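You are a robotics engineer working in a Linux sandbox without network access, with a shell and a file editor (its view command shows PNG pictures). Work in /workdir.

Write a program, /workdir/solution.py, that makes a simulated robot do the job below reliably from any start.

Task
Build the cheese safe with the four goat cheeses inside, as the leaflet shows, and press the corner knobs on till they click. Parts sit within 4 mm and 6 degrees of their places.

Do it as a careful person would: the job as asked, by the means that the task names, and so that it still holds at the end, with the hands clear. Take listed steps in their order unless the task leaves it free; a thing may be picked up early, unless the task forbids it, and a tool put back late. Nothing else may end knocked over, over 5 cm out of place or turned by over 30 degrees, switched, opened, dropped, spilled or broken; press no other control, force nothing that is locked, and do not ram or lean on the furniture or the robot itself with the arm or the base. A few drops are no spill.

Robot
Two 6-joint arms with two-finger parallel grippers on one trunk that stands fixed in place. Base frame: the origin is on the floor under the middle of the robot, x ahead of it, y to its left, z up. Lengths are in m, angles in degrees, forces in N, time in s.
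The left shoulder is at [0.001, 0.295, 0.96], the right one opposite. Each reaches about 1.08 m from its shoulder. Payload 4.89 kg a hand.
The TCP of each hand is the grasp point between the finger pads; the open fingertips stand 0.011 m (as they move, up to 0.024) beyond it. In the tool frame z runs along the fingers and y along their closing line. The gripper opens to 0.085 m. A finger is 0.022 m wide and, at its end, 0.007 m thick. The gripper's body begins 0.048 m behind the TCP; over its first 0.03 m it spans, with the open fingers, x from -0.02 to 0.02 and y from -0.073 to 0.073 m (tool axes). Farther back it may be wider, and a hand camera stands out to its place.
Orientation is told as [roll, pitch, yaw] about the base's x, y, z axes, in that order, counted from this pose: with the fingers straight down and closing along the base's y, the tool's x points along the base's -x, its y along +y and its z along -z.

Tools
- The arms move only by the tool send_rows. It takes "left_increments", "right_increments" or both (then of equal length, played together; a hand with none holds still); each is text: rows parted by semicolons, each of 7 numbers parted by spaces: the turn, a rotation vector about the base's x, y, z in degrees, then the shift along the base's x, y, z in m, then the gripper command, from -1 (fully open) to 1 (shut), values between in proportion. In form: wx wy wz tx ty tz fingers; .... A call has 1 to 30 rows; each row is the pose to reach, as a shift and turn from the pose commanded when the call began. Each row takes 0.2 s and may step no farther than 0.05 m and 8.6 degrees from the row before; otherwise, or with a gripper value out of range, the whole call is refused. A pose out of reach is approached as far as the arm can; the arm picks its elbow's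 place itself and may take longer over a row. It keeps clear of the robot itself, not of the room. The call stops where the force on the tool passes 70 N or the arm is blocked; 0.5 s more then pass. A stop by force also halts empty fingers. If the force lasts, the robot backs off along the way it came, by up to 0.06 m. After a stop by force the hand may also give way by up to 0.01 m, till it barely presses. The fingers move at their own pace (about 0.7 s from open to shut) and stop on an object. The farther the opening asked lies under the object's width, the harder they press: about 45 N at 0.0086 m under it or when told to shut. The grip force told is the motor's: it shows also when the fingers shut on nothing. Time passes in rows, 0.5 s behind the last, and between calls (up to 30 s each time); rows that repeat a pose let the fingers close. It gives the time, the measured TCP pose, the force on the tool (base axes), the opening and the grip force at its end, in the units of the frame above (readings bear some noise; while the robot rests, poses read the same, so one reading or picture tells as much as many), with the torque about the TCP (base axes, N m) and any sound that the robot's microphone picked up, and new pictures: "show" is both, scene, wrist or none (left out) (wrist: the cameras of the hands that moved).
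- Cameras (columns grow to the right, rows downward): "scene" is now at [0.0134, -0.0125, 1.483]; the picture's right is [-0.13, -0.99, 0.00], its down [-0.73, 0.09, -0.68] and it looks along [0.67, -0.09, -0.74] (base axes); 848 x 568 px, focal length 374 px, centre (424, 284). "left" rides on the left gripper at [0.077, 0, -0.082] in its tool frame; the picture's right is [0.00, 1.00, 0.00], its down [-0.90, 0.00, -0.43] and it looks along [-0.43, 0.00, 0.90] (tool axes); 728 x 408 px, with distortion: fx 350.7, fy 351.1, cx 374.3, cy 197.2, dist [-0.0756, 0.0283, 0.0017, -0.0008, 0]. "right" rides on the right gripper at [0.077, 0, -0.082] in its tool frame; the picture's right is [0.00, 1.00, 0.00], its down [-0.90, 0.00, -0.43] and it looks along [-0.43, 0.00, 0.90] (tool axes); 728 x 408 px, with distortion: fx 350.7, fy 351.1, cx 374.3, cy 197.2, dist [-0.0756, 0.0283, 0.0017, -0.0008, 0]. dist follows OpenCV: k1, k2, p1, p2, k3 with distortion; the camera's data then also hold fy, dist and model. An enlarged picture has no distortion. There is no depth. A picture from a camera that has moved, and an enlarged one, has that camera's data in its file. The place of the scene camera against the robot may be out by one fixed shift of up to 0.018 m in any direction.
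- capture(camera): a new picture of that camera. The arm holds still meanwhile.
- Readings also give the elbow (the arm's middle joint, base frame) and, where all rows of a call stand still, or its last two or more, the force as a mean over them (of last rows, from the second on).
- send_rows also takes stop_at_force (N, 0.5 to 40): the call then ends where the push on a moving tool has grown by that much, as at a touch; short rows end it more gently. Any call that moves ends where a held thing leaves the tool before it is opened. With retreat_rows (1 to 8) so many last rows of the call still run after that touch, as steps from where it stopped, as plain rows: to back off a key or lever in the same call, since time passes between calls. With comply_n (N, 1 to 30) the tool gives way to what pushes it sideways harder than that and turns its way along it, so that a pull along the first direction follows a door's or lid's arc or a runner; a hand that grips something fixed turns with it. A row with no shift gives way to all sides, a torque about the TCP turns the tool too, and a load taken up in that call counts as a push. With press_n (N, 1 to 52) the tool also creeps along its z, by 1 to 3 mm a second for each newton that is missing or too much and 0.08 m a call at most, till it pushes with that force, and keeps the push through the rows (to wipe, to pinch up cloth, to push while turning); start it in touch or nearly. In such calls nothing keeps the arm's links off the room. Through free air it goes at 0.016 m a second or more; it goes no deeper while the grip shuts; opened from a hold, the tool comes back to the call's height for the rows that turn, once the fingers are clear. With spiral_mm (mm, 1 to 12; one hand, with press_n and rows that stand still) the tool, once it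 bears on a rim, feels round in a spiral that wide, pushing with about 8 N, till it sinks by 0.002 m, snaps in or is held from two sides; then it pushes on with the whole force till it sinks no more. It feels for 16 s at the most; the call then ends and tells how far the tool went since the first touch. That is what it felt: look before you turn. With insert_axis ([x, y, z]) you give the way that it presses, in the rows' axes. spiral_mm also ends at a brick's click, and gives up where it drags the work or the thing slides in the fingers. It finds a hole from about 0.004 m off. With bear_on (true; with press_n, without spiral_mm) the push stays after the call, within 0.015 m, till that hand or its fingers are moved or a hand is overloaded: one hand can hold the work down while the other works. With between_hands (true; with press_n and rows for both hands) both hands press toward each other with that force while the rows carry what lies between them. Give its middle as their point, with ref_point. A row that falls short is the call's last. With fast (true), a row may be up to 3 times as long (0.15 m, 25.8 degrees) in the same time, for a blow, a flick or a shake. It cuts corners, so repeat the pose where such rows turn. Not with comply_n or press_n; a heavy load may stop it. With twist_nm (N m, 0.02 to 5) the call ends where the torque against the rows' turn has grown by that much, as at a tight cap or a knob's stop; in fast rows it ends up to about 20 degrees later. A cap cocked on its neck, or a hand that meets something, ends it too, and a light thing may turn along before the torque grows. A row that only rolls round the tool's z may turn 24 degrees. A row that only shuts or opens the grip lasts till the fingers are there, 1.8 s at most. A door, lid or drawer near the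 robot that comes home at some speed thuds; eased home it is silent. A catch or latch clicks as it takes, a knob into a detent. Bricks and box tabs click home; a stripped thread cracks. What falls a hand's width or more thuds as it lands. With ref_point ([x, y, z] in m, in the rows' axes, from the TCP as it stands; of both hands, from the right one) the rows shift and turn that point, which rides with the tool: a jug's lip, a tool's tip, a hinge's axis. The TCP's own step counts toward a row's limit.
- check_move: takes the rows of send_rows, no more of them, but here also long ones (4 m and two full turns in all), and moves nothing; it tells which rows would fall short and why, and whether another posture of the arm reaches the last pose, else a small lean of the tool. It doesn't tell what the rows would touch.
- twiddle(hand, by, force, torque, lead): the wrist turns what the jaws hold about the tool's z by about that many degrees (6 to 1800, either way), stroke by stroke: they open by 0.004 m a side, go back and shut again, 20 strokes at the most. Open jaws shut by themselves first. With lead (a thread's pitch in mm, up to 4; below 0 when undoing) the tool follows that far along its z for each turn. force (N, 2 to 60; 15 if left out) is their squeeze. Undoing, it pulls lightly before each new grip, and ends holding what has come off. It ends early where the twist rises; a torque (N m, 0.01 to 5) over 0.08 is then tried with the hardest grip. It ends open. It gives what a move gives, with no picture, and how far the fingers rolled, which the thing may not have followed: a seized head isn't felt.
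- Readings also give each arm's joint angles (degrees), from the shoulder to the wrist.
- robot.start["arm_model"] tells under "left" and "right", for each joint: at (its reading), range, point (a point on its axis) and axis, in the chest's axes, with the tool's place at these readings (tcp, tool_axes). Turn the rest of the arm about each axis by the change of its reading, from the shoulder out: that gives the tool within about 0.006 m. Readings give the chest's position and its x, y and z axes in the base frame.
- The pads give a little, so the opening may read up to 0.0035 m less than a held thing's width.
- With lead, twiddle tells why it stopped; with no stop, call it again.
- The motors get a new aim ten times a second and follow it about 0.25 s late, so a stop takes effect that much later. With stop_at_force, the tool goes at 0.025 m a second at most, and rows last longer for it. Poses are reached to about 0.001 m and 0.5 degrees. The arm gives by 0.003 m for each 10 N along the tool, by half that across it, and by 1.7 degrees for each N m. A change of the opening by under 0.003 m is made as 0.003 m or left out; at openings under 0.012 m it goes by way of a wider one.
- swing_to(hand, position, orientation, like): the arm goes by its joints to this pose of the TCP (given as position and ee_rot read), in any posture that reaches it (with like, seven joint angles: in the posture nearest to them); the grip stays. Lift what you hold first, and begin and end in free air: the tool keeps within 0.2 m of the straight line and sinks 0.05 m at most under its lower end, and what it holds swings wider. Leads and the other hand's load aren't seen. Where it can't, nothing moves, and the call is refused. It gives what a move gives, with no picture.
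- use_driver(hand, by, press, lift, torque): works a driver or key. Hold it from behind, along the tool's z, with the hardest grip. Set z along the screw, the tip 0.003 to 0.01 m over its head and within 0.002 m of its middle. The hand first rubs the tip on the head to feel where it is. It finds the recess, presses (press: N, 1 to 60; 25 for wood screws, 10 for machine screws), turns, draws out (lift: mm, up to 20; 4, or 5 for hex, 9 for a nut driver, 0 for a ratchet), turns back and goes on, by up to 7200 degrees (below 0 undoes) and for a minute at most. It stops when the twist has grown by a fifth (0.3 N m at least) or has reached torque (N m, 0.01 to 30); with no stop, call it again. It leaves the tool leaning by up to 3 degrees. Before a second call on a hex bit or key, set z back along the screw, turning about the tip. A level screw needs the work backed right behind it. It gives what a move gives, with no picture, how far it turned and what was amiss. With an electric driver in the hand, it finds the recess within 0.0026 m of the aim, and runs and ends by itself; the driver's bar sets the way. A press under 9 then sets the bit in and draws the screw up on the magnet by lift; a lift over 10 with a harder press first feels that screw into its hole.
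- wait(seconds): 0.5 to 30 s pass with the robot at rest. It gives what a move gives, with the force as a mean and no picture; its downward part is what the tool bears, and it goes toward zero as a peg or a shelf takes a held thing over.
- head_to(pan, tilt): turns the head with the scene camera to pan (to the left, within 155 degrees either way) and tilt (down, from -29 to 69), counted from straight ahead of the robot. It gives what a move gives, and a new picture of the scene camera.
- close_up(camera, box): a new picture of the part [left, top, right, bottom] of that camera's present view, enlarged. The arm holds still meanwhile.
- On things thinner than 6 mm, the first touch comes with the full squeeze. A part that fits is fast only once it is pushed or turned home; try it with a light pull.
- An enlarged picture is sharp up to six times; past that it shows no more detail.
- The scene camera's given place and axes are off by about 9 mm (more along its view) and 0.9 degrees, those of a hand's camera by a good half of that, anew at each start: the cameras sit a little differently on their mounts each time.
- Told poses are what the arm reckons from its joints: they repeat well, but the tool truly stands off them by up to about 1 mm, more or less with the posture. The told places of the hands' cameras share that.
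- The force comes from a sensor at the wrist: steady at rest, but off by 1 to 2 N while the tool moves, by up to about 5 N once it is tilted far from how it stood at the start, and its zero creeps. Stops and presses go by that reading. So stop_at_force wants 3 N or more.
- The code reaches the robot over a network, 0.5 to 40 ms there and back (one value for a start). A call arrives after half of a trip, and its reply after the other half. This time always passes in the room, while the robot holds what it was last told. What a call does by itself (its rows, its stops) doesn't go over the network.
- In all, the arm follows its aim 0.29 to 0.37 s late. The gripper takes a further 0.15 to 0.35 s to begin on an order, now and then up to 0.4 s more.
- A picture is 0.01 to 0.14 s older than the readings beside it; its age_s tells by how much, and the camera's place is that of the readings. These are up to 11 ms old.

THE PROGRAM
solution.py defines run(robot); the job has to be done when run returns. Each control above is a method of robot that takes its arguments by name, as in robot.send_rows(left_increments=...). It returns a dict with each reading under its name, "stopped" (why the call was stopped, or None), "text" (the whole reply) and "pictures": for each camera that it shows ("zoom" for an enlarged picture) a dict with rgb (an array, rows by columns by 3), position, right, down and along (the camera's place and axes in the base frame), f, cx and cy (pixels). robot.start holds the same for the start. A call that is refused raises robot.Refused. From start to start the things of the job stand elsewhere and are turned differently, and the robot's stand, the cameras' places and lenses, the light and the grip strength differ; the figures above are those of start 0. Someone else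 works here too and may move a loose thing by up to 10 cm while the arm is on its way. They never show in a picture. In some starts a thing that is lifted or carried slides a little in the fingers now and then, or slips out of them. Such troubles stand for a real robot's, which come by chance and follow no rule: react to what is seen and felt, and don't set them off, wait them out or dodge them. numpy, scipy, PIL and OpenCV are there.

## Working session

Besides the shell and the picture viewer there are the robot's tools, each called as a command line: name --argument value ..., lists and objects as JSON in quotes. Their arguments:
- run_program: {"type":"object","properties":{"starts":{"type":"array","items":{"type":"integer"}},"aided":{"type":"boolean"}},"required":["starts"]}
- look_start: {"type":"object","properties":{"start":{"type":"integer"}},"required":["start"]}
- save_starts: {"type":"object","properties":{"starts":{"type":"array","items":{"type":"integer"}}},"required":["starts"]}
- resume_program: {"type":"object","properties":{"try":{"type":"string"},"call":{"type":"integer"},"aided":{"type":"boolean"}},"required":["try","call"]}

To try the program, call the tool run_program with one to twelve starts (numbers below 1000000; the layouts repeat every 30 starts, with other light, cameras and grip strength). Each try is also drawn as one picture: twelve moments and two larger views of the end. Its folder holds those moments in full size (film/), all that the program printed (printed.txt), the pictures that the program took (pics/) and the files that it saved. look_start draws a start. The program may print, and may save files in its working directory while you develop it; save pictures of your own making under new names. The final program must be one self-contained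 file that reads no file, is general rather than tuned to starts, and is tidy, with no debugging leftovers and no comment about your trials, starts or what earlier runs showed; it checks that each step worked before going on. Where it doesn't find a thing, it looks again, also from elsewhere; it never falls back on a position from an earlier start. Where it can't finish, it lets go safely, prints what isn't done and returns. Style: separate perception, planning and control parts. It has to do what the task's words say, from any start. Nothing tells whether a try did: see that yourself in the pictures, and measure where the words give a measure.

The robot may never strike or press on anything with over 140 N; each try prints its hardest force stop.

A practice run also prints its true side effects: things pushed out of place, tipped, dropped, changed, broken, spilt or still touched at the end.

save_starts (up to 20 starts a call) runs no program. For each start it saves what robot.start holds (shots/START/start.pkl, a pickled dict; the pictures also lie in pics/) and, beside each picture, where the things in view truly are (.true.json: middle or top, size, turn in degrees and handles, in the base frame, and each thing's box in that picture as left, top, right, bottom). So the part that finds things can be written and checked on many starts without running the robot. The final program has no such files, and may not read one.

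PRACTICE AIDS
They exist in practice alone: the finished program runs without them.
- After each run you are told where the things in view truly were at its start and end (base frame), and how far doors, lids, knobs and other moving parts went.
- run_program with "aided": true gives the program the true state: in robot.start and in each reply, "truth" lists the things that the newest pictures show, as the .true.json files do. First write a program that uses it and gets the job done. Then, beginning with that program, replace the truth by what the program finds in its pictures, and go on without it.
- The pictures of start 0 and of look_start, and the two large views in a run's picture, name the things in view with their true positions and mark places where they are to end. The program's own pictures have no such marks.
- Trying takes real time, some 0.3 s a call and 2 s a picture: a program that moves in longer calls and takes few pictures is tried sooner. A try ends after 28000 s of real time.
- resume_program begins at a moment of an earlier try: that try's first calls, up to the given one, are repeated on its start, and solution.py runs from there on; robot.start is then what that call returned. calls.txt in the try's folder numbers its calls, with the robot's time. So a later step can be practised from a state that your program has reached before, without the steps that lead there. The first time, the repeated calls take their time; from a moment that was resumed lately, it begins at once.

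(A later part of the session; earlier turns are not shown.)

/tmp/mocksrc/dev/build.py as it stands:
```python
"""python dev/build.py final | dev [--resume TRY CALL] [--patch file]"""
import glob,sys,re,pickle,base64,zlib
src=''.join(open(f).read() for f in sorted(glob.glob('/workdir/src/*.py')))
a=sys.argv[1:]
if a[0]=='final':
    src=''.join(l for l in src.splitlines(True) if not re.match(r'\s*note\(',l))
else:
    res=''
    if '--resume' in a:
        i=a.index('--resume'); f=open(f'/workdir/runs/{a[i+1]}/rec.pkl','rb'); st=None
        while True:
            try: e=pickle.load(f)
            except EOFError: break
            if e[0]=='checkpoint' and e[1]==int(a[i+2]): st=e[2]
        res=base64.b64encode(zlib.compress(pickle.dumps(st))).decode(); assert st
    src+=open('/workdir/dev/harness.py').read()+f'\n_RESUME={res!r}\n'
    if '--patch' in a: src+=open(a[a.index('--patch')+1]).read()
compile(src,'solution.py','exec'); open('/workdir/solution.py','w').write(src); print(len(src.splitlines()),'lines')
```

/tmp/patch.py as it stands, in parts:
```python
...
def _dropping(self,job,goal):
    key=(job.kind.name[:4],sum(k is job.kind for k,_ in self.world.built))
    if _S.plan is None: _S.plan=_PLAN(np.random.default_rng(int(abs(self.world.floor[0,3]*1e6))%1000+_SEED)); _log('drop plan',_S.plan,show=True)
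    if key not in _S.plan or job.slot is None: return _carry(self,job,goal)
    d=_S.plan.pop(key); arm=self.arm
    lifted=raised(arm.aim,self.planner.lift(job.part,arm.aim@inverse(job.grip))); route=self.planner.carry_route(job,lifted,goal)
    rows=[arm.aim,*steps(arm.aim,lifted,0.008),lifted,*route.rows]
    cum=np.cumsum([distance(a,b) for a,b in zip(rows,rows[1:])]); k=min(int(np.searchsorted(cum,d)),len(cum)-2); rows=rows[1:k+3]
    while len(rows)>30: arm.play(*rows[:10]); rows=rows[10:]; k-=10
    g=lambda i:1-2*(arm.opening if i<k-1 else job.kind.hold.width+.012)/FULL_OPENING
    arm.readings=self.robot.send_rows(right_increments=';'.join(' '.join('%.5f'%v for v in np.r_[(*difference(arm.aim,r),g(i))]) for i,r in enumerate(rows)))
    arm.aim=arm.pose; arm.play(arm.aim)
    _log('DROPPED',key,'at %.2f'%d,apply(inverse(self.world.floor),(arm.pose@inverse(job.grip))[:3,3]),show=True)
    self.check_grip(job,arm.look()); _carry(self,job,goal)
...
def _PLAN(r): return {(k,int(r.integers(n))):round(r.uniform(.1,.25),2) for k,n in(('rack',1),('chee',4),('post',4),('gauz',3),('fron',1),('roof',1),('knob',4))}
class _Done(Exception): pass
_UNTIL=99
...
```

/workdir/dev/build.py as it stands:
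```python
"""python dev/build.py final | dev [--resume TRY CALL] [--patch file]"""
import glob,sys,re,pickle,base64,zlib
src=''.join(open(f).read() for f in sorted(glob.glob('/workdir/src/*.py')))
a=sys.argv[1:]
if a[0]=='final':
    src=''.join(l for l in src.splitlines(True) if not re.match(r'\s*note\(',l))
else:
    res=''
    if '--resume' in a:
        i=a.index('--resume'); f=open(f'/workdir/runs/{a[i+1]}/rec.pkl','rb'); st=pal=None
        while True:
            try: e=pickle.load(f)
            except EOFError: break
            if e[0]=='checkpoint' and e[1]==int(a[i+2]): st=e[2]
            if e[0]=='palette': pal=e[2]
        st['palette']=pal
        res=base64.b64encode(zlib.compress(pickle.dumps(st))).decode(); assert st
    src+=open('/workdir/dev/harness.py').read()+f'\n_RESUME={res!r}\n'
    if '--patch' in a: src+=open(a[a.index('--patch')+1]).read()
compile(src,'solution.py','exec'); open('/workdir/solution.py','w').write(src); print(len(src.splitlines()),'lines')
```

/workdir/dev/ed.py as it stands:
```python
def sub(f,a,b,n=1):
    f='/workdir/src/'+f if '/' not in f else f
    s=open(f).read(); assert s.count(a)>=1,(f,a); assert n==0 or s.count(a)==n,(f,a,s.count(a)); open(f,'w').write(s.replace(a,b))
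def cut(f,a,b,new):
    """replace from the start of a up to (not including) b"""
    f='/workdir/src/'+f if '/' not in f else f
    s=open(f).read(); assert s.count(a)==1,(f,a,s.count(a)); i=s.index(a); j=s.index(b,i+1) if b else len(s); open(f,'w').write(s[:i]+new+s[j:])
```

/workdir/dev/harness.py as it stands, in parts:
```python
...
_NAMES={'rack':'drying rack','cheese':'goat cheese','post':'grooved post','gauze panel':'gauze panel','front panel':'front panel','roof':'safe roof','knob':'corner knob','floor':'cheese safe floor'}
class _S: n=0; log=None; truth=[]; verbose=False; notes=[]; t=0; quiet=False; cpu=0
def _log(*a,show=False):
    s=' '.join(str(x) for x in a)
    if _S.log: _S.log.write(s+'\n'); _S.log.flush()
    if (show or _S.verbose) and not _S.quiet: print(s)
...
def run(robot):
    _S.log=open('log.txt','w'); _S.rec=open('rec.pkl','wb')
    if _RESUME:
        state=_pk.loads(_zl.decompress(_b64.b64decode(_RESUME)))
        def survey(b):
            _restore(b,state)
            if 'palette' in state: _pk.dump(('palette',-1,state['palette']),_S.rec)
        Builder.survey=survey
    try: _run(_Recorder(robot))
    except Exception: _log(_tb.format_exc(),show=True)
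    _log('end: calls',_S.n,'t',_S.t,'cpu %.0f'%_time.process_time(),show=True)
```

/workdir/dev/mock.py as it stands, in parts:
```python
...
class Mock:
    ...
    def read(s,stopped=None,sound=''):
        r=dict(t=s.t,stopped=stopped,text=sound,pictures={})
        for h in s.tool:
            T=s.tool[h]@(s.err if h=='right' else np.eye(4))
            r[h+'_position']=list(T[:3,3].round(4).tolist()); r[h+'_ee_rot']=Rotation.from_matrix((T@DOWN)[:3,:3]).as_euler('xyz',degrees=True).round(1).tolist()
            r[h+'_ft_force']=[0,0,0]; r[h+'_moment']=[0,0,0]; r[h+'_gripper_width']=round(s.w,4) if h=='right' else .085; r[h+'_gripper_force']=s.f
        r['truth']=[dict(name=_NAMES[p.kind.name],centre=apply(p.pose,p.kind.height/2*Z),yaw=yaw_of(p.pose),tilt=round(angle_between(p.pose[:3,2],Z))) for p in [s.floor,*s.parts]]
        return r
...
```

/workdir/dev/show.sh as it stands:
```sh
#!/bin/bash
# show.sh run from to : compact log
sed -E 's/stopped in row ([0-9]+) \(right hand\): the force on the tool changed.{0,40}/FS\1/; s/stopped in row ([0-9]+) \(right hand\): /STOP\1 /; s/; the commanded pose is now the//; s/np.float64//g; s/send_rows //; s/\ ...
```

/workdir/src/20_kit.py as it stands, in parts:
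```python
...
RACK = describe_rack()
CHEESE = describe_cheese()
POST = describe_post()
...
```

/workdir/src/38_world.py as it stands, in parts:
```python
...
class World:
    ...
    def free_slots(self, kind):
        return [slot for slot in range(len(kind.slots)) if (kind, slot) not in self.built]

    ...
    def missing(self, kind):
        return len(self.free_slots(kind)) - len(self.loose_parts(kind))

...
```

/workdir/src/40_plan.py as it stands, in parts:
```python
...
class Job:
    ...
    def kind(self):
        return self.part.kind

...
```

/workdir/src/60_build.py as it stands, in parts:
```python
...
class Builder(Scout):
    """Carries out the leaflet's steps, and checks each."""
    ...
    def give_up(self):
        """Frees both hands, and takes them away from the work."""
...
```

```bash
cd /workdir; python - <<'E'
exec(open('/workdir/dev/ed.py').read())
f='/workdir/dev/drops.py'
sub(f,"k=min(int(np.searchsorted(cum,d)),len(cum)-2)","d=0.08+(d-.1)/.15*(min(.25,cum[-1])-.08); k=min(int(np.searchsorted(cum,d)),len(cum)-2)")
sub(f,"class _Done(Exception)","class _Done(BaseException)")
sub('/workdir/dev/harness.py',"    except Exception: _log(_tb.format_exc(),show=True)","    except Exception: _log(_tb.format_exc(),show=True)\n    except BaseException as e: _log('practice stop',type(e).__name__,show=True)")
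E
cat > dev/tough.py <<'E'

# ---- practice only: go on after a failed rescue ----
_fill=Builder.fill; _look=Builder.look_for; _S.vain=set(); Builder.PATIENCE=2
def _look2(self,kind):
    if kind in _S.vain: return
    _look(self,kind)
    if self.world.missing(kind): _S.vain.add(kind); _log('NOT FOUND',kind.name,[(t['centre'],t['tilt']) for t in _S.truth if t['name']==_NAMES[kind.name]],show=True)
def _fill2(self,kind):
    if kind is CHEESE and self.world.free_slots(RACK): return
    try: _fill(self,kind)
    except Mishap as m:
        _log('FAILED',kind.name,m,show=True); self.give_up()
        if kind is POST: raise
    except Exception: _log(_tb.format_exc(),show=True); self.give_up()
Builder.fill=_fill2; Builder.look_for=_look2
def _PLAN(r):
    p={}
    for k,n,m in _COUNTS:
        for i in r.permutation(n)[:int(m)+(r.random()<m%1)]: p[k,int(i)]=round(r.uniform(.1,.25),2)
    return p
_COUNTS=(('rack',1,.75),('chee',4,1),('post',4,1),('gauz',3,2),('fron',1,1),('roof',1,1),('knob',4,3))
E
cat dev/drops.py dev/tough.py > /tmp/patch.py; python dev/build.py dev --patch /tmp/patch.py
```

```text
2812 lines
```

run_program --starts '[348,349,350,351]' --aided true

```text
start 348: the program ran to its end; ended at 343 s after 183 calls; force stops 0; side effects: none; picture: runs/020_start348/film.png
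truly, at the start (base frame, m): cheese safe floor middle [0.818, -0.286, 0.757], turned -45.0 degrees; drying rack middle [0.68, 0.001, 0.776], turned -45.0 degrees; goat cheese middle [0.85, -0.466, 0.753], turned -45.0 degrees; goat cheese middle [0.906, -0.523, 0.753], turned -45.0 degrees; goat cheese middle [0.963, -0.579, 0.753], turned -45.0 degrees; goat cheese middle [1.02, -0.636, 0.753], turned -45.0 degrees; grooved post middle [0.896, -0.413, 0.82], turned -45.0 degrees; grooved post middle [0.935, -0.452, 0.82], turned -45.0 degrees; grooved post middle [0.938, -0.371, 0.82], turned -45.0 degrees; grooved post middle [0.977, -0.409, 0.82], turned -45.0 degrees; gauze panel middle [0.478, -0.034, 0.801], turned 45.0 degrees; gauze panel middle [0.518, -0.074, 0.801], turned 45.0 degrees; gauze panel middle [0.558, -0.113, 0.801], turned 45.0 degrees; front panel middle [0.601, -0.156, 0.801], turned 45.0 degrees; safe roof middle [1.094, -0.491, 0.762], turned -45.0 degrees; corner knob middle [0.604, -0.224, 0.753], turned -45.0 degrees
truly, at the end (base frame, m): cheese safe floor middle [0.818, -0.286, 0.757], turned -45.0 degrees; drying rack middle [0.818, -0.286, 0.806], turned -45.0 degrees; goat cheese middle [0.818, -0.24, 0.794], turned -49.0 degrees; goat cheese middle [0.818, -0.332, 0.794], turned -28.0 degrees; goat cheese middle [0.864, -0.286, 0.794], turned -43.0 degrees; goat cheese middle [0.772, -0.285, 0.794], turned -53.0 degrees; grooved post middle [0.818, -0.18, 0.831], turned -135.0 degrees; grooved post middle [0.818, -0.392, 0.831], turned 45.0 degrees; grooved post middle [0.944, -0.416, 0.756], turned 45.0 degrees; grooved post middle [0.712, -0.286, 0.831], turned -45.0 degrees; gauze panel middle [0.478, -0.034, 0.801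], turned 45.0 degrees; gauze panel middle [0.518, -0.074, 0.801], turned 45.0 degrees; gauze panel middle [0.558, -0.113, 0.801], turned 45.0 degrees; front panel middle [0.601, -0.156, 0.801], turned 45.0 degrees; safe roof middle [1.094, -0.491, 0.762], turned -45.0 degrees; corner knob middle [0.604, -0.224, 0.753], turned -45.0 degrees
mount (1.0 6.6 -6.7 mm; -0.1 0.1 0.6) q 0.87 floor [ 0.8171 -0.2861  0.7416] err(-0.6 0.6 -0.4; yaw 90.1 tilt 0)
found {'rack': 1, 'chees': 4, 'post': 4, 'gauze': 3, 'front': 1, 'roof': 1, 'knob': 4}
drop plan {('chee', 3): 0.24, ('post', 0): 0.15, ('gauz', 0): 0.11, ('gauz', 2): 0.25, ('fron', 0): 0.14, ('roof', 0): 0.21, ('knob', 1): 0.2, ('knob', 0): 0.11, ('knob', 2): 0.14}
DROPPED ('chee', 3) at 0.24 [ 0.0923 -0.09    0.075 ]
Trying again: the cheese has slipped out of the fingers.
DROPPED ('post', 0) at 0.12 [ 0.0856 -0.0463  0.0475]
Trying again: the post has slipped out of the fingers.
Trying again: a post can't be reached.
Trying again: a post can't be reached.
FAILED post a post can't be reached
Stopped because a post can't be reached.
Not in place: 1 x post, 3 x gauze panel, 1 x front panel, 1 x roof, 4 x knob.
end: calls 183 t 343.4 cpu 83

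start 349: the program ran to its end; ended at 1168 s after 581 calls; force stops 0; side effects: none; picture: runs/020_start349/film.png
truly, at the start (base frame, m): cheese safe floor middle [0.813, -0.27, 0.757], turned -45.0 degrees; drying rack middle [0.675, 0.017, 0.776], turned -45.0 degrees; goat cheese middle [0.845, -0.45, 0.753], turned -45.0 degrees; goat cheese middle [0.902, -0.507, 0.753], turned -45.0 degrees; goat cheese middle [0.959, -0.563, 0.753], turned -45.0 degrees; goat cheese middle [1.015, -0.62, 0.753], turned -45.0 degrees; grooved post middle [0.891, -0.397, 0.82], turned -45.0 degrees; grooved post middle [0.93, -0.436, 0.82], turned -45.0 degrees; grooved post middle [0.934, -0.355, 0.82], turned -45.0 degrees; grooved post middle [0.973, -0.393, 0.82], turned -45.0 degrees; gauze panel middle [0.474, -0.018, 0.801], turned 45.0 degrees; gauze panel middle [0.514, -0.058, 0.801], turned 45.0 degrees; gauze panel middle [0.553, -0.097, 0.801], turned 45.0 degrees; front panel middle [0.596, -0.14, 0.801], turned 45.0 degrees; safe roof middle [1.089, -0.475, 0.762], turned -45.0 degrees; corner knob middle [0.599, -0.208, 0.753], turned -45.0 degrees
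truly, at the end (base frame, m): cheese safe floor middle [0.814, -0.27, 0.757], turned -45.0 degrees; drying rack middle [0.814, -0.27, 0.806], turned -45.0 degrees; goat cheese middle [0.814, -0.316, 0.794], turned -47.0 degrees; goat cheese middle [0.813, -0.224, 0.794], turned -44.0 degrees; goat cheese middle [0.86, -0.269, 0.794], turned -43.0 degrees; goat cheese middle [0.767, -0.27, 0.794], turned -45.0 degrees; grooved post middle [0.92, -0.27, 0.831], turned 135.0 degrees; grooved post middle [0.707, -0.27, 0.832], turned -45.0 degrees; grooved post middle [0.814, -0.376, 0.832], turned 45.0 degrees; grooved post middle [0.814, -0.164, 0.831], turned -135.0 degrees; gauze panel middle [0.866, -0.323, 0.831], turned 45.0 degrees; gauze panel middle [0.761, -0.217, 0.831], turned 45.0 degrees; gauze panel middle [0.867, -0.217, 0.831], turned 135.0 degrees; front panel middle [0.757, -0.327, 0.831], turned -45.0 degrees; safe roof middle [0.814, -0.27, 0.91], turned -45.0 degrees; corner knob middle [0.814, -0.164, 0.912], turned -31.0 degrees
mount (1.7 2.2 2.2 mm; 0.5 0.3 0.6) q 0.92 floor [ 0.8136 -0.2694  0.7433] err(0.8 0.0 1.3; yaw 90.0 tilt 0)
found {'rack': 1, 'chees': 4, 'post': 4, 'gauze': 3, 'front': 1, 'roof': 1, 'knob': 4}
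drop plan {('rack', 0): 0.24, ('chee', 3): 0.24, ('post', 1): 0.17, ('gauz', 1): 0.25, ('gauz', 2): 0.25, ('fron', 0): 0.14, ('roof', 0): 0.23, ('knob', 2): 0.15, ('knob', 1): 0.25, ('knob', 0): 0.19}
DROPPED ('rack', 0) at 0.24 [-0.037   0.0565  0.0672]
Trying again: the rack has slipped out of the fingers.
Trying again: the cheese has slipped out of the fingers.
DROPPED ('chee', 3) at 0.24 [ 0.1122 -0.106   0.072 ]
Trying again: the cheese has slipped out of the fingers.
DROPPED ('post', 1) at 0.16 [ 0.0773 -0.1056  0.0611]
Trying again: the post has slipped out of the fingers.
DROPPED ('gauz', 1) at 0.25 [-0.1635 -0.0282  0.1831]
Trying again: the gauze panel has slipped out of the fingers.
DROPPED ('gauz', 2) at 0.25 [-0.1886 -0.0459  0.1743]
Trying again: the gauze panel has slipped out of the fingers.
DROPPED ('fron', 0) at 0.13 [-0.3665 -0.0046  0.0519]
Trying again: the front panel has slipped out of the fingers.
DROPPED ('roof', 0) at 0.23 [ 0.2007 -0.0608  0.1672]
Trying again: the roof has slipped out of the fingers.
 MISSED knob [ 0.6933 -0.2293  0.7704]
DROPPED ('knob', 0) at 0.18 [-0.1332 -0.1015  0.1971]
Trying again: the knob has slipped out of the fingers.
 MISSED knob [ 0.6484 -0.241   0.7718]
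DROPPED ('knob', 1) at 0.25 [-0.0753  0.0748  0.1795]
Trying again: the knob has slipped out of the fingers.
DROPPED ('knob', 2) at 0.14 [-0.1381 -0.0846  0.1973]
FAILED knob the knob has slipped out of the fingers
The cheese safe is built.
end: calls 581 t 1167.6 cpu 245

start 350: the program ran to its end; ended at 351 s after 190 calls; force stops 0; side effects: none; picture: runs/020_start350/film.png
truly, at the start (base frame, m): cheese safe floor middle [0.807, -0.272, 0.757], turned -44.0 degrees; drying rack middle [0.667, 0.013, 0.776], turned -44.0 degrees; goat cheese middle [0.841, -0.452, 0.753], turned -44.0 degrees; goat cheese middle [0.898, -0.508, 0.753], turned -44.0 degrees; goat cheese middle [0.955, -0.564, 0.753], turned -44.0 degrees; goat cheese middle [1.012, -0.62, 0.753], turned -44.0 degrees; grooved post middle [0.886, -0.399, 0.82], turned -44.0 degrees; grooved post middle [0.925, -0.437, 0.82], turned -44.0 degrees; grooved post middle [0.928, -0.356, 0.82], turned -44.0 degrees; grooved post middle [0.967, -0.394, 0.82], turned -44.0 degrees; gauze panel middle [0.465, -0.024, 0.801], turned 46.0 degrees; gauze panel middle [0.505, -0.063, 0.801], turned 46.0 degrees; gauze panel middle [0.545, -0.102, 0.801], turned 46.0 degrees; front panel middle [0.589, -0.145, 0.801], turned 46.0 degrees; safe roof middle [1.085, -0.475, 0.762], turned -44.0 degrees; corner knob middle [0.592, -0.213, 0.753], turned -44.0 degrees
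truly, at the end (base frame, m): cheese safe floor middle [0.807, -0.272, 0.757], turned -44.0 degrees; drying rack middle [0.807, -0.271, 0.806], turned -45.0 degrees; goat cheese middle [0.808, -0.319, 0.794], turned -46.0 degrees; goat cheese middle [0.807, -0.226, 0.794], turned -44.0 degrees; goat cheese middle [0.853, -0.272, 0.794], turned -42.0 degrees; goat cheese middle [0.761, -0.272, 0.794], turned -44.0 degrees; grooved post middle [0.806, -0.166, 0.831], turned -135.0 degrees; grooved post middle [0.808, -0.378, 0.831], turned 46.0 degrees; grooved post middle [0.932, -0.403, 0.754], turned 48.0 degrees; grooved post middle [0.701, -0.273, 0.831], turned -44.0 degrees; gauze panel middle [0.465, -0.024, 0.801], turned 46.0 degrees; gauze panel middle [0.505, -0.063, 0.801], turned 46.0 degrees; gauze panel middle [0.545, -0.102, 0.801], turned 46.0 degrees; front panel middle [0.589, -0.145, 0.801], turned 46.0 degrees; safe roof middle [1.085, -0.475, 0.762], turned -44.0 degrees; corner knob middle [0.592, -0.213, 0.753], turned -44.0 degrees
mount (-0.1 -3.6 -2.1 mm; -0.2 0.1 0.2) q 0.87 floor [ 0.8071 -0.2721  0.742 ] err(0.0 -0.1 -0.0; yaw 89.5 tilt 0)
found {'rack': 1, 'chees': 4, 'post': 4, 'gauze': 3, 'front': 1, 'roof': 1, 'knob': 4}
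drop plan {('rack', 0): 0.23, ('chee', 1): 0.13, ('post', 0): 0.18, ('gauz', 0): 0.18, ('gauz', 1): 0.2, ('fron', 0): 0.21, ('roof', 0): 0.24, ('knob', 1): 0.18, ('knob', 3): 0.12, ('knob', 0): 0.2}
DROPPED ('rack', 0) at 0.23 [-0.0448  0.0391  0.0724]
Trying again: the rack has slipped out of the fingers.
DROPPED ('chee', 1) at 0.11 [ 0.2132 -0.1016  0.1842]
Trying again: the cheese has slipped out of the fingers.
DROPPED ('post', 0) at 0.15 [ 0.0754 -0.0746  0.0421]
Trying again: the post has slipped out of the fingers.
Trying again: a post can't be reached.
Trying again: a post can't be reached.
FAILED post a post can't be reached
Stopped because a post can't be reached.
Not in place: 1 x post, 3 x gauze panel, 1 x front panel, 1 x roof, 4 x knob.
end: calls 190 t 350.6 cpu 79

start 351: the program ran to its end; ended at 312 s after 160 calls; force stops 0; side effects: cheese cage post3 on the floor; picture: runs/020_start351/film.png
truly, at the start (base frame, m): cheese safe floor middle [0.792, -0.261, 0.757], turned -45.0 degrees; drying rack middle [0.657, 0.027, 0.776], turned -45.0 degrees; goat cheese middle [0.823, -0.441, 0.753], turned -45.0 degrees; goat cheese middle [0.879, -0.498, 0.753], turned -45.0 degrees; goat cheese middle [0.935, -0.555, 0.753], turned -45.0 degrees; goat cheese middle [0.991, -0.612, 0.753], turned -45.0 degrees; grooved post middle [0.869, -0.389, 0.82], turned -45.0 degrees; grooved post middle [0.907, -0.428, 0.82], turned -45.0 degrees; grooved post middle [0.912, -0.347, 0.82], turned -45.0 degrees; grooved post middle [0.95, -0.386, 0.82], turned -45.0 degrees; gauze panel middle [0.455, -0.006, 0.801], turned 45.0 degrees; gauze panel middle [0.494, -0.046, 0.801], turned 45.0 degrees; gauze panel middle [0.534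, -0.086, 0.801], turned 45.0 degrees; front panel middle [0.576, -0.129, 0.801], turned 45.0 degrees; safe roof middle [1.066, -0.468, 0.762], turned -45.0 degrees; corner knob middle [0.579, -0.197, 0.753], turned -45.0 degrees
truly, at the end (base frame, m): cheese safe floor middle [0.792, -0.261, 0.757], turned -45.0 degrees; drying rack middle [0.793, -0.26, 0.806], turned -45.0 degrees; goat cheese middle [0.793, -0.214, 0.794], turned -42.0 degrees; goat cheese middle [0.791, -0.307, 0.794], turned -29.0 degrees; goat cheese middle [0.746, -0.26, 0.794], turned -45.0 degrees; goat cheese middle [0.839, -0.261, 0.794], turned -45.0 degrees; grooved post middle [0.686, -0.26, 0.831], turned -46.0 degrees; grooved post middle [0.793, -0.155, 0.831], turned -136.0 degrees; grooved post middle [0.898, -0.261, 0.831], turned 134.0 degrees; grooved post middle [0.662, -1.076, 0.01], turned -109.0 degrees; gauze panel middle [0.455, -0.006, 0.801], turned 45.0 degrees; gauze panel middle [0.494, -0.046, 0.801], turned 45.0 degrees; gauze panel middle [0.534, -0.086, 0.801], turned 45.0 degrees; front panel middle [0.576, -0.129, 0.801], turned 45.0 degrees; safe roof middle [1.066, -0.468, 0.762], turned -45.0 degrees; corner knob middle [0.579, -0.197, 0.753], turned -45.0 degrees
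mount (-5.1 -1.9 -3.3 mm; -0.2 -0.2 0.2) q 0.88 floor [ 0.7925 -0.2597  0.7426] err(1.2 0.6 0.6; yaw 89.5 tilt 0)
found {'rack': 1, 'chees': 4, 'post': 4, 'gauze': 3, 'front': 1, 'roof': 1, 'knob': 4}
drop plan {('chee', 0): 0.17, ('post', 3): 0.2, ('gauz', 1): 0.17, ('gauz', 2): 0.17, ('fron', 0): 0.22, ('roof', 0): 0.22, ('knob', 1): 0.23, ('knob', 3): 0.12, ('knob', 2): 0.25}
DROPPED ('chee', 0) at 0.16 [-0.0242 -0.0667  0.0633]
Trying again: the cheese has slipped out of the fingers.
DROPPED ('post', 3) at 0.18 [ 0.0749 -0.0743  0.042 ]
Trying again: the post has slipped out of the fingers.
NOT FOUND post [([0.686, -0.26, 0.831], 0), ([0.793, -0.155, 0.831], 0), ([0.898, -0.261, 0.831], 0), ([0.662, -1.076, 0.01], 90)]
Trying again: a post isn't to be found.
Trying again: a post isn't to be found.
FAILED post a post isn't to be found
Stopped because a post isn't to be found.
Not in place: 1 x post, 3 x gauze panel, 1 x front panel, 1 x roof, 4 x knob.
end: calls 160 t 312.3 cpu 74
```

```bash
cd /workdir; cat /tmp/k2.py; grep -n -E "fallen|catches|suspect" runs/020_start348/log.txt | tail -22 | cut -c1-200;  grep -n -E "fallen|catches" runs/020_start350/log.txt | tail -6 | cut -c1-200; dev/show.sh 020_start348 172 183
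```

```text
exec(open('/workdir/dev/data.py').read())
R,c=records(sys.argv[1]); idx=[i for i,e in enumerate(R) if e[0]=='capture']; print(idx)
sheet([cv2.imdecode(R[i][2]['pictures'][R[i][1]['camera']]['rgb'],1) for i in [idx[int(k)] for k in sys.argv[2:]]],2,'/workdir/view/a.png')
288: suspect post q 0.70/744 uvh [ 0.1634 -0.0039  0.0098] tilt 90 yaw -90 err [-14.1  12.1  -4.6] true tilt 90
289: suspect post q 0.28/1110 uvh [ 0.1664 -0.0142  0.0816] tilt 4 yaw 176 err [28.8 -0.3  3.2] true tilt 0
290: suspect post q 0.61/927 uvh [ 0.1848 -0.0054  0.0207] tilt 106 yaw -67 err [ 0.  -4.1  6.3] true tilt 90
298: suspect post q 0.70/2154 uvh [ 0.1631 -0.0059  0.0109] tilt 87 yaw 90 err [-15.7  10.8  -3.5] true tilt 90
299: suspect post q 0.73/2223 uvh [ 0.1819 -0.0029  0.013 ] tilt 92 yaw 91 err [-0.3 -0.3 -1.4] true tilt 90
300: suspect post q 0.42/1554 uvh [ 0.1519 -0.0093  0.036 ] tilt 3 yaw 169 err [-26.1  16.4  21.6] true tilt 90
305: fallen post rough 0.71 q 0.71 [891. 426.] moved (2.9 -3.5 0.7 mm; -1.9 -0.9 5.1) uvh [ 0.1825 -0.0014  0.0118] tilt 90 yaw 90 err [ 1.2  0.4 -2.6] true tilt 90
306:  catches post 0 10000.6087
336:  catches post 0 10000.6087
361:  catches post 0 10000.6087
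371:  catches post 0 10000.6087
399:  catches post 0 10000.6087
415: suspect post q 0.93/2013 uvh [ 0.1817 -0.0046  0.0118] tilt 91 yaw -88 err [-1.6 -1.8 -2.6] true tilt 90
416: suspect post q 0.73/1086 uvh [ 0.1624 -0.0009  0.0072] tilt 91 yaw 107 err [-12.6  14.5  -7.1] true tilt 90
417: suspect post q 0.62/1773 uvh [ 0.1707 -0.0092  0.0216] tilt 72 yaw -89 err [-12.6   2.8   7.2] true tilt 90
422: fallen post rough 0.87 q 0.87 [585. 831.] moved (-3.6 0.2 0.2 mm; 0.8 0.6 87.7) uvh [ 0.1819 -0.0037  0.0096] tilt 90 yaw -90 err [-0.8 -1.3 -4.8] true tilt 90
423:  catches post 0 10010.8188
439: suspect post q 0.73/1149 uvh [ 0.1616 -0.0013  0.0095] tilt 92 yaw 90 err [-13.9  15.   -4.9] true tilt 90
440: suspect post q 0.91/2229 uvh [ 0.1822 -0.0043  0.0115] tilt 91 yaw 90 err [-1.4 -1.7 -2.8] true tilt 90
441: suspect post q 0.60/1200 uvh [ 0.1681 -0.0077  0.0252] tilt 69 yaw 97 err [-13.8   5.9  10.8] true tilt 90
446: fallen post rough 0.82 q 0.81 [1074. 1071.] moved (0.8 -2.0 0.5 mm; -1.7 0.2 4.5) uvh [ 0.1826 -0.0036  0.0122] tilt 90 yaw 90 err [-0.6 -1.5 -2.1] true tilt 90
447:  catches post 0 10014.6474
365:  catches post 0 10001.3045
406:  catches post 0 10001.3045
429: fallen post rough 0.93 q 0.93 [906. 828.] moved (1.4 0.2 -0.1 mm; -0.3 -0.5 87.0) uvh [ 0.1813 -0.0061  0.0121] tilt 88 yaw 92 err [-0.1 -0.4  0.1] true tilt 88
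430:  catches post 0 10001.2988
453: fallen post rough 0.91 q 0.91 [897. 816.] moved (2.2 0.8 0.2 mm; -0.8 -1.6 89.7) uvh [ 0.1815 -0.006   0.0118] tilt 88 yaw 92 err [ 0.2 -0.5 -0.3] true tilt 88
454:  catches post 0 10001.2526
   #172 329.2 n5  [0.822, -0.4281, 1.0417] [0.0, -10.1, 45.1] F [0.3, -0.1, 0.3] w 0.0848 0.1  
   #174 331.7 n9  [0.8029, -0.3179, 1.0419] [0.0, -9.9, -25.1] F [-0.1, -0.1, 0.2] w 0.0848 0.0  
  guesses post [0.7102 0.7069 0.6824]
 suspect post q 0.73/1149 uvh [ 0.1616 -0.0013  0.0095] tilt 92 yaw 90 err [-13.9  15.   -4.9] true tilt 90
 suspect post q 0.91/2229 uvh [ 0.1822 -0.0043  0.0115] tilt 91 yaw 90 err [-1.4 -1.7 -2.8] true tilt 90
 suspect post q 0.60/1200 uvh [ 0.1681 -0.0077  0.0252] tilt 69 yaw 97 err [-13.8   5.9  10.8] true tilt 90
   #176 336.0 n4  [0.9074, -0.3925, 0.9484] [-0.1, -9.7, -34.8] F [0.4, 0.0, 0.5] w 0.0848 0.0  
   #178 339.4 n13  [0.9245, -0.457, 0.9483] [0.1, -10.0, 65.0] F [-0.5, -0.1, 0.1] w 0.0848 0.1  
 fallen post rough 0.82 q 0.81 [1074. 1071.] moved (0.8 -2.0 0.5 mm; -1.7 0.2 4.5) uvh [ 0.1826 -0.0036  0.0122] tilt 90 yaw 90 err [-0.6 -1.5 -2.1] true tilt 90
  catches post 0 10014.6474
FAILED post a post can't be reached
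   #180 342.5 n10  [0.7444, -0.2823, 1.0413] [-0.1, -10.1, -14.8] F [0.4, -0.2, 0.5] w 0.0848 0.0  
   #182 343.4 n1  [0.7444, -0.2823, 1.0414] [-0.1, -10.0, -14.7] F [0.5, -0.3, 0.7] w 0.0848 0.0  
end: calls 183 t 343.4 cpu 83
```

View /workdir/runs/020_start349/film.png

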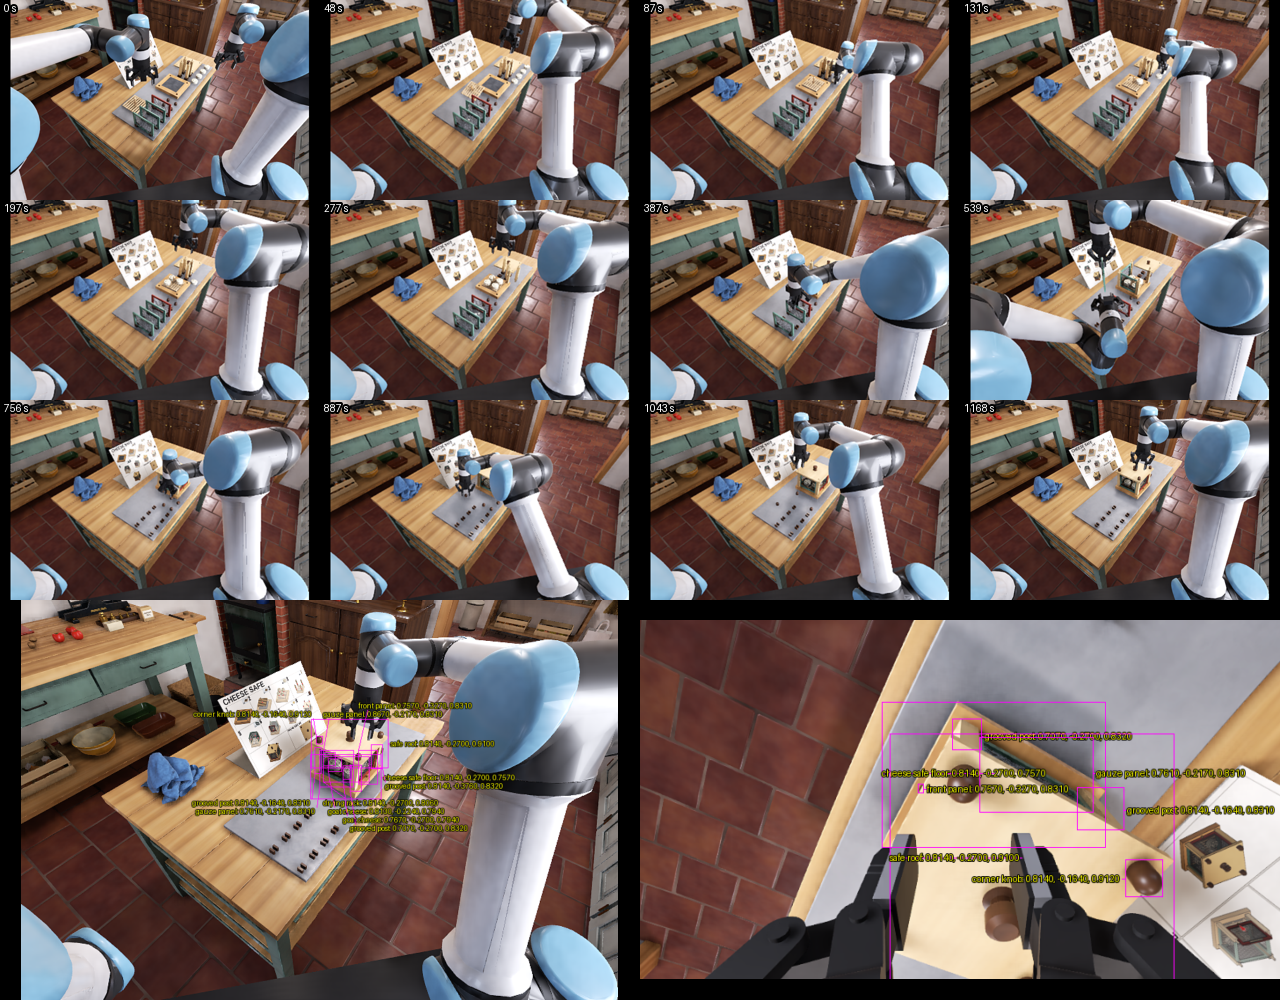

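```bash
cd /workdir; cp -r src dev/src_020; ls; wc -l src/*; ls runs | tail -30
```

```text
dev
pics
runs
shots
solution.py
src
start0
view
    23 src/00_head.py
   226 src/10_geom.py
   238 src/20_kit.py
   351 src/30_view.py
   177 src/35_find.py
   137 src/36_stray.py
   261 src/38_world.py
   393 src/40_plan.py
   231 src/42_rescue.py
   130 src/50_arm.py
   495 src/60_build.py
  2662 total
012_start327
012_start328
012_start329
012_start330
012_start331
012_start332
012_start333
013_start334
013_start335
013_start336
013_start337
013_start338
013_start339
013_start340
013_start341
013_start342
013_start343
013_start344
013_start345
014_start336
015_start336
016_start336
017_start336
018_start346
018_start347
019_start347
020_start348
020_start349
020_start350
020_start351
```

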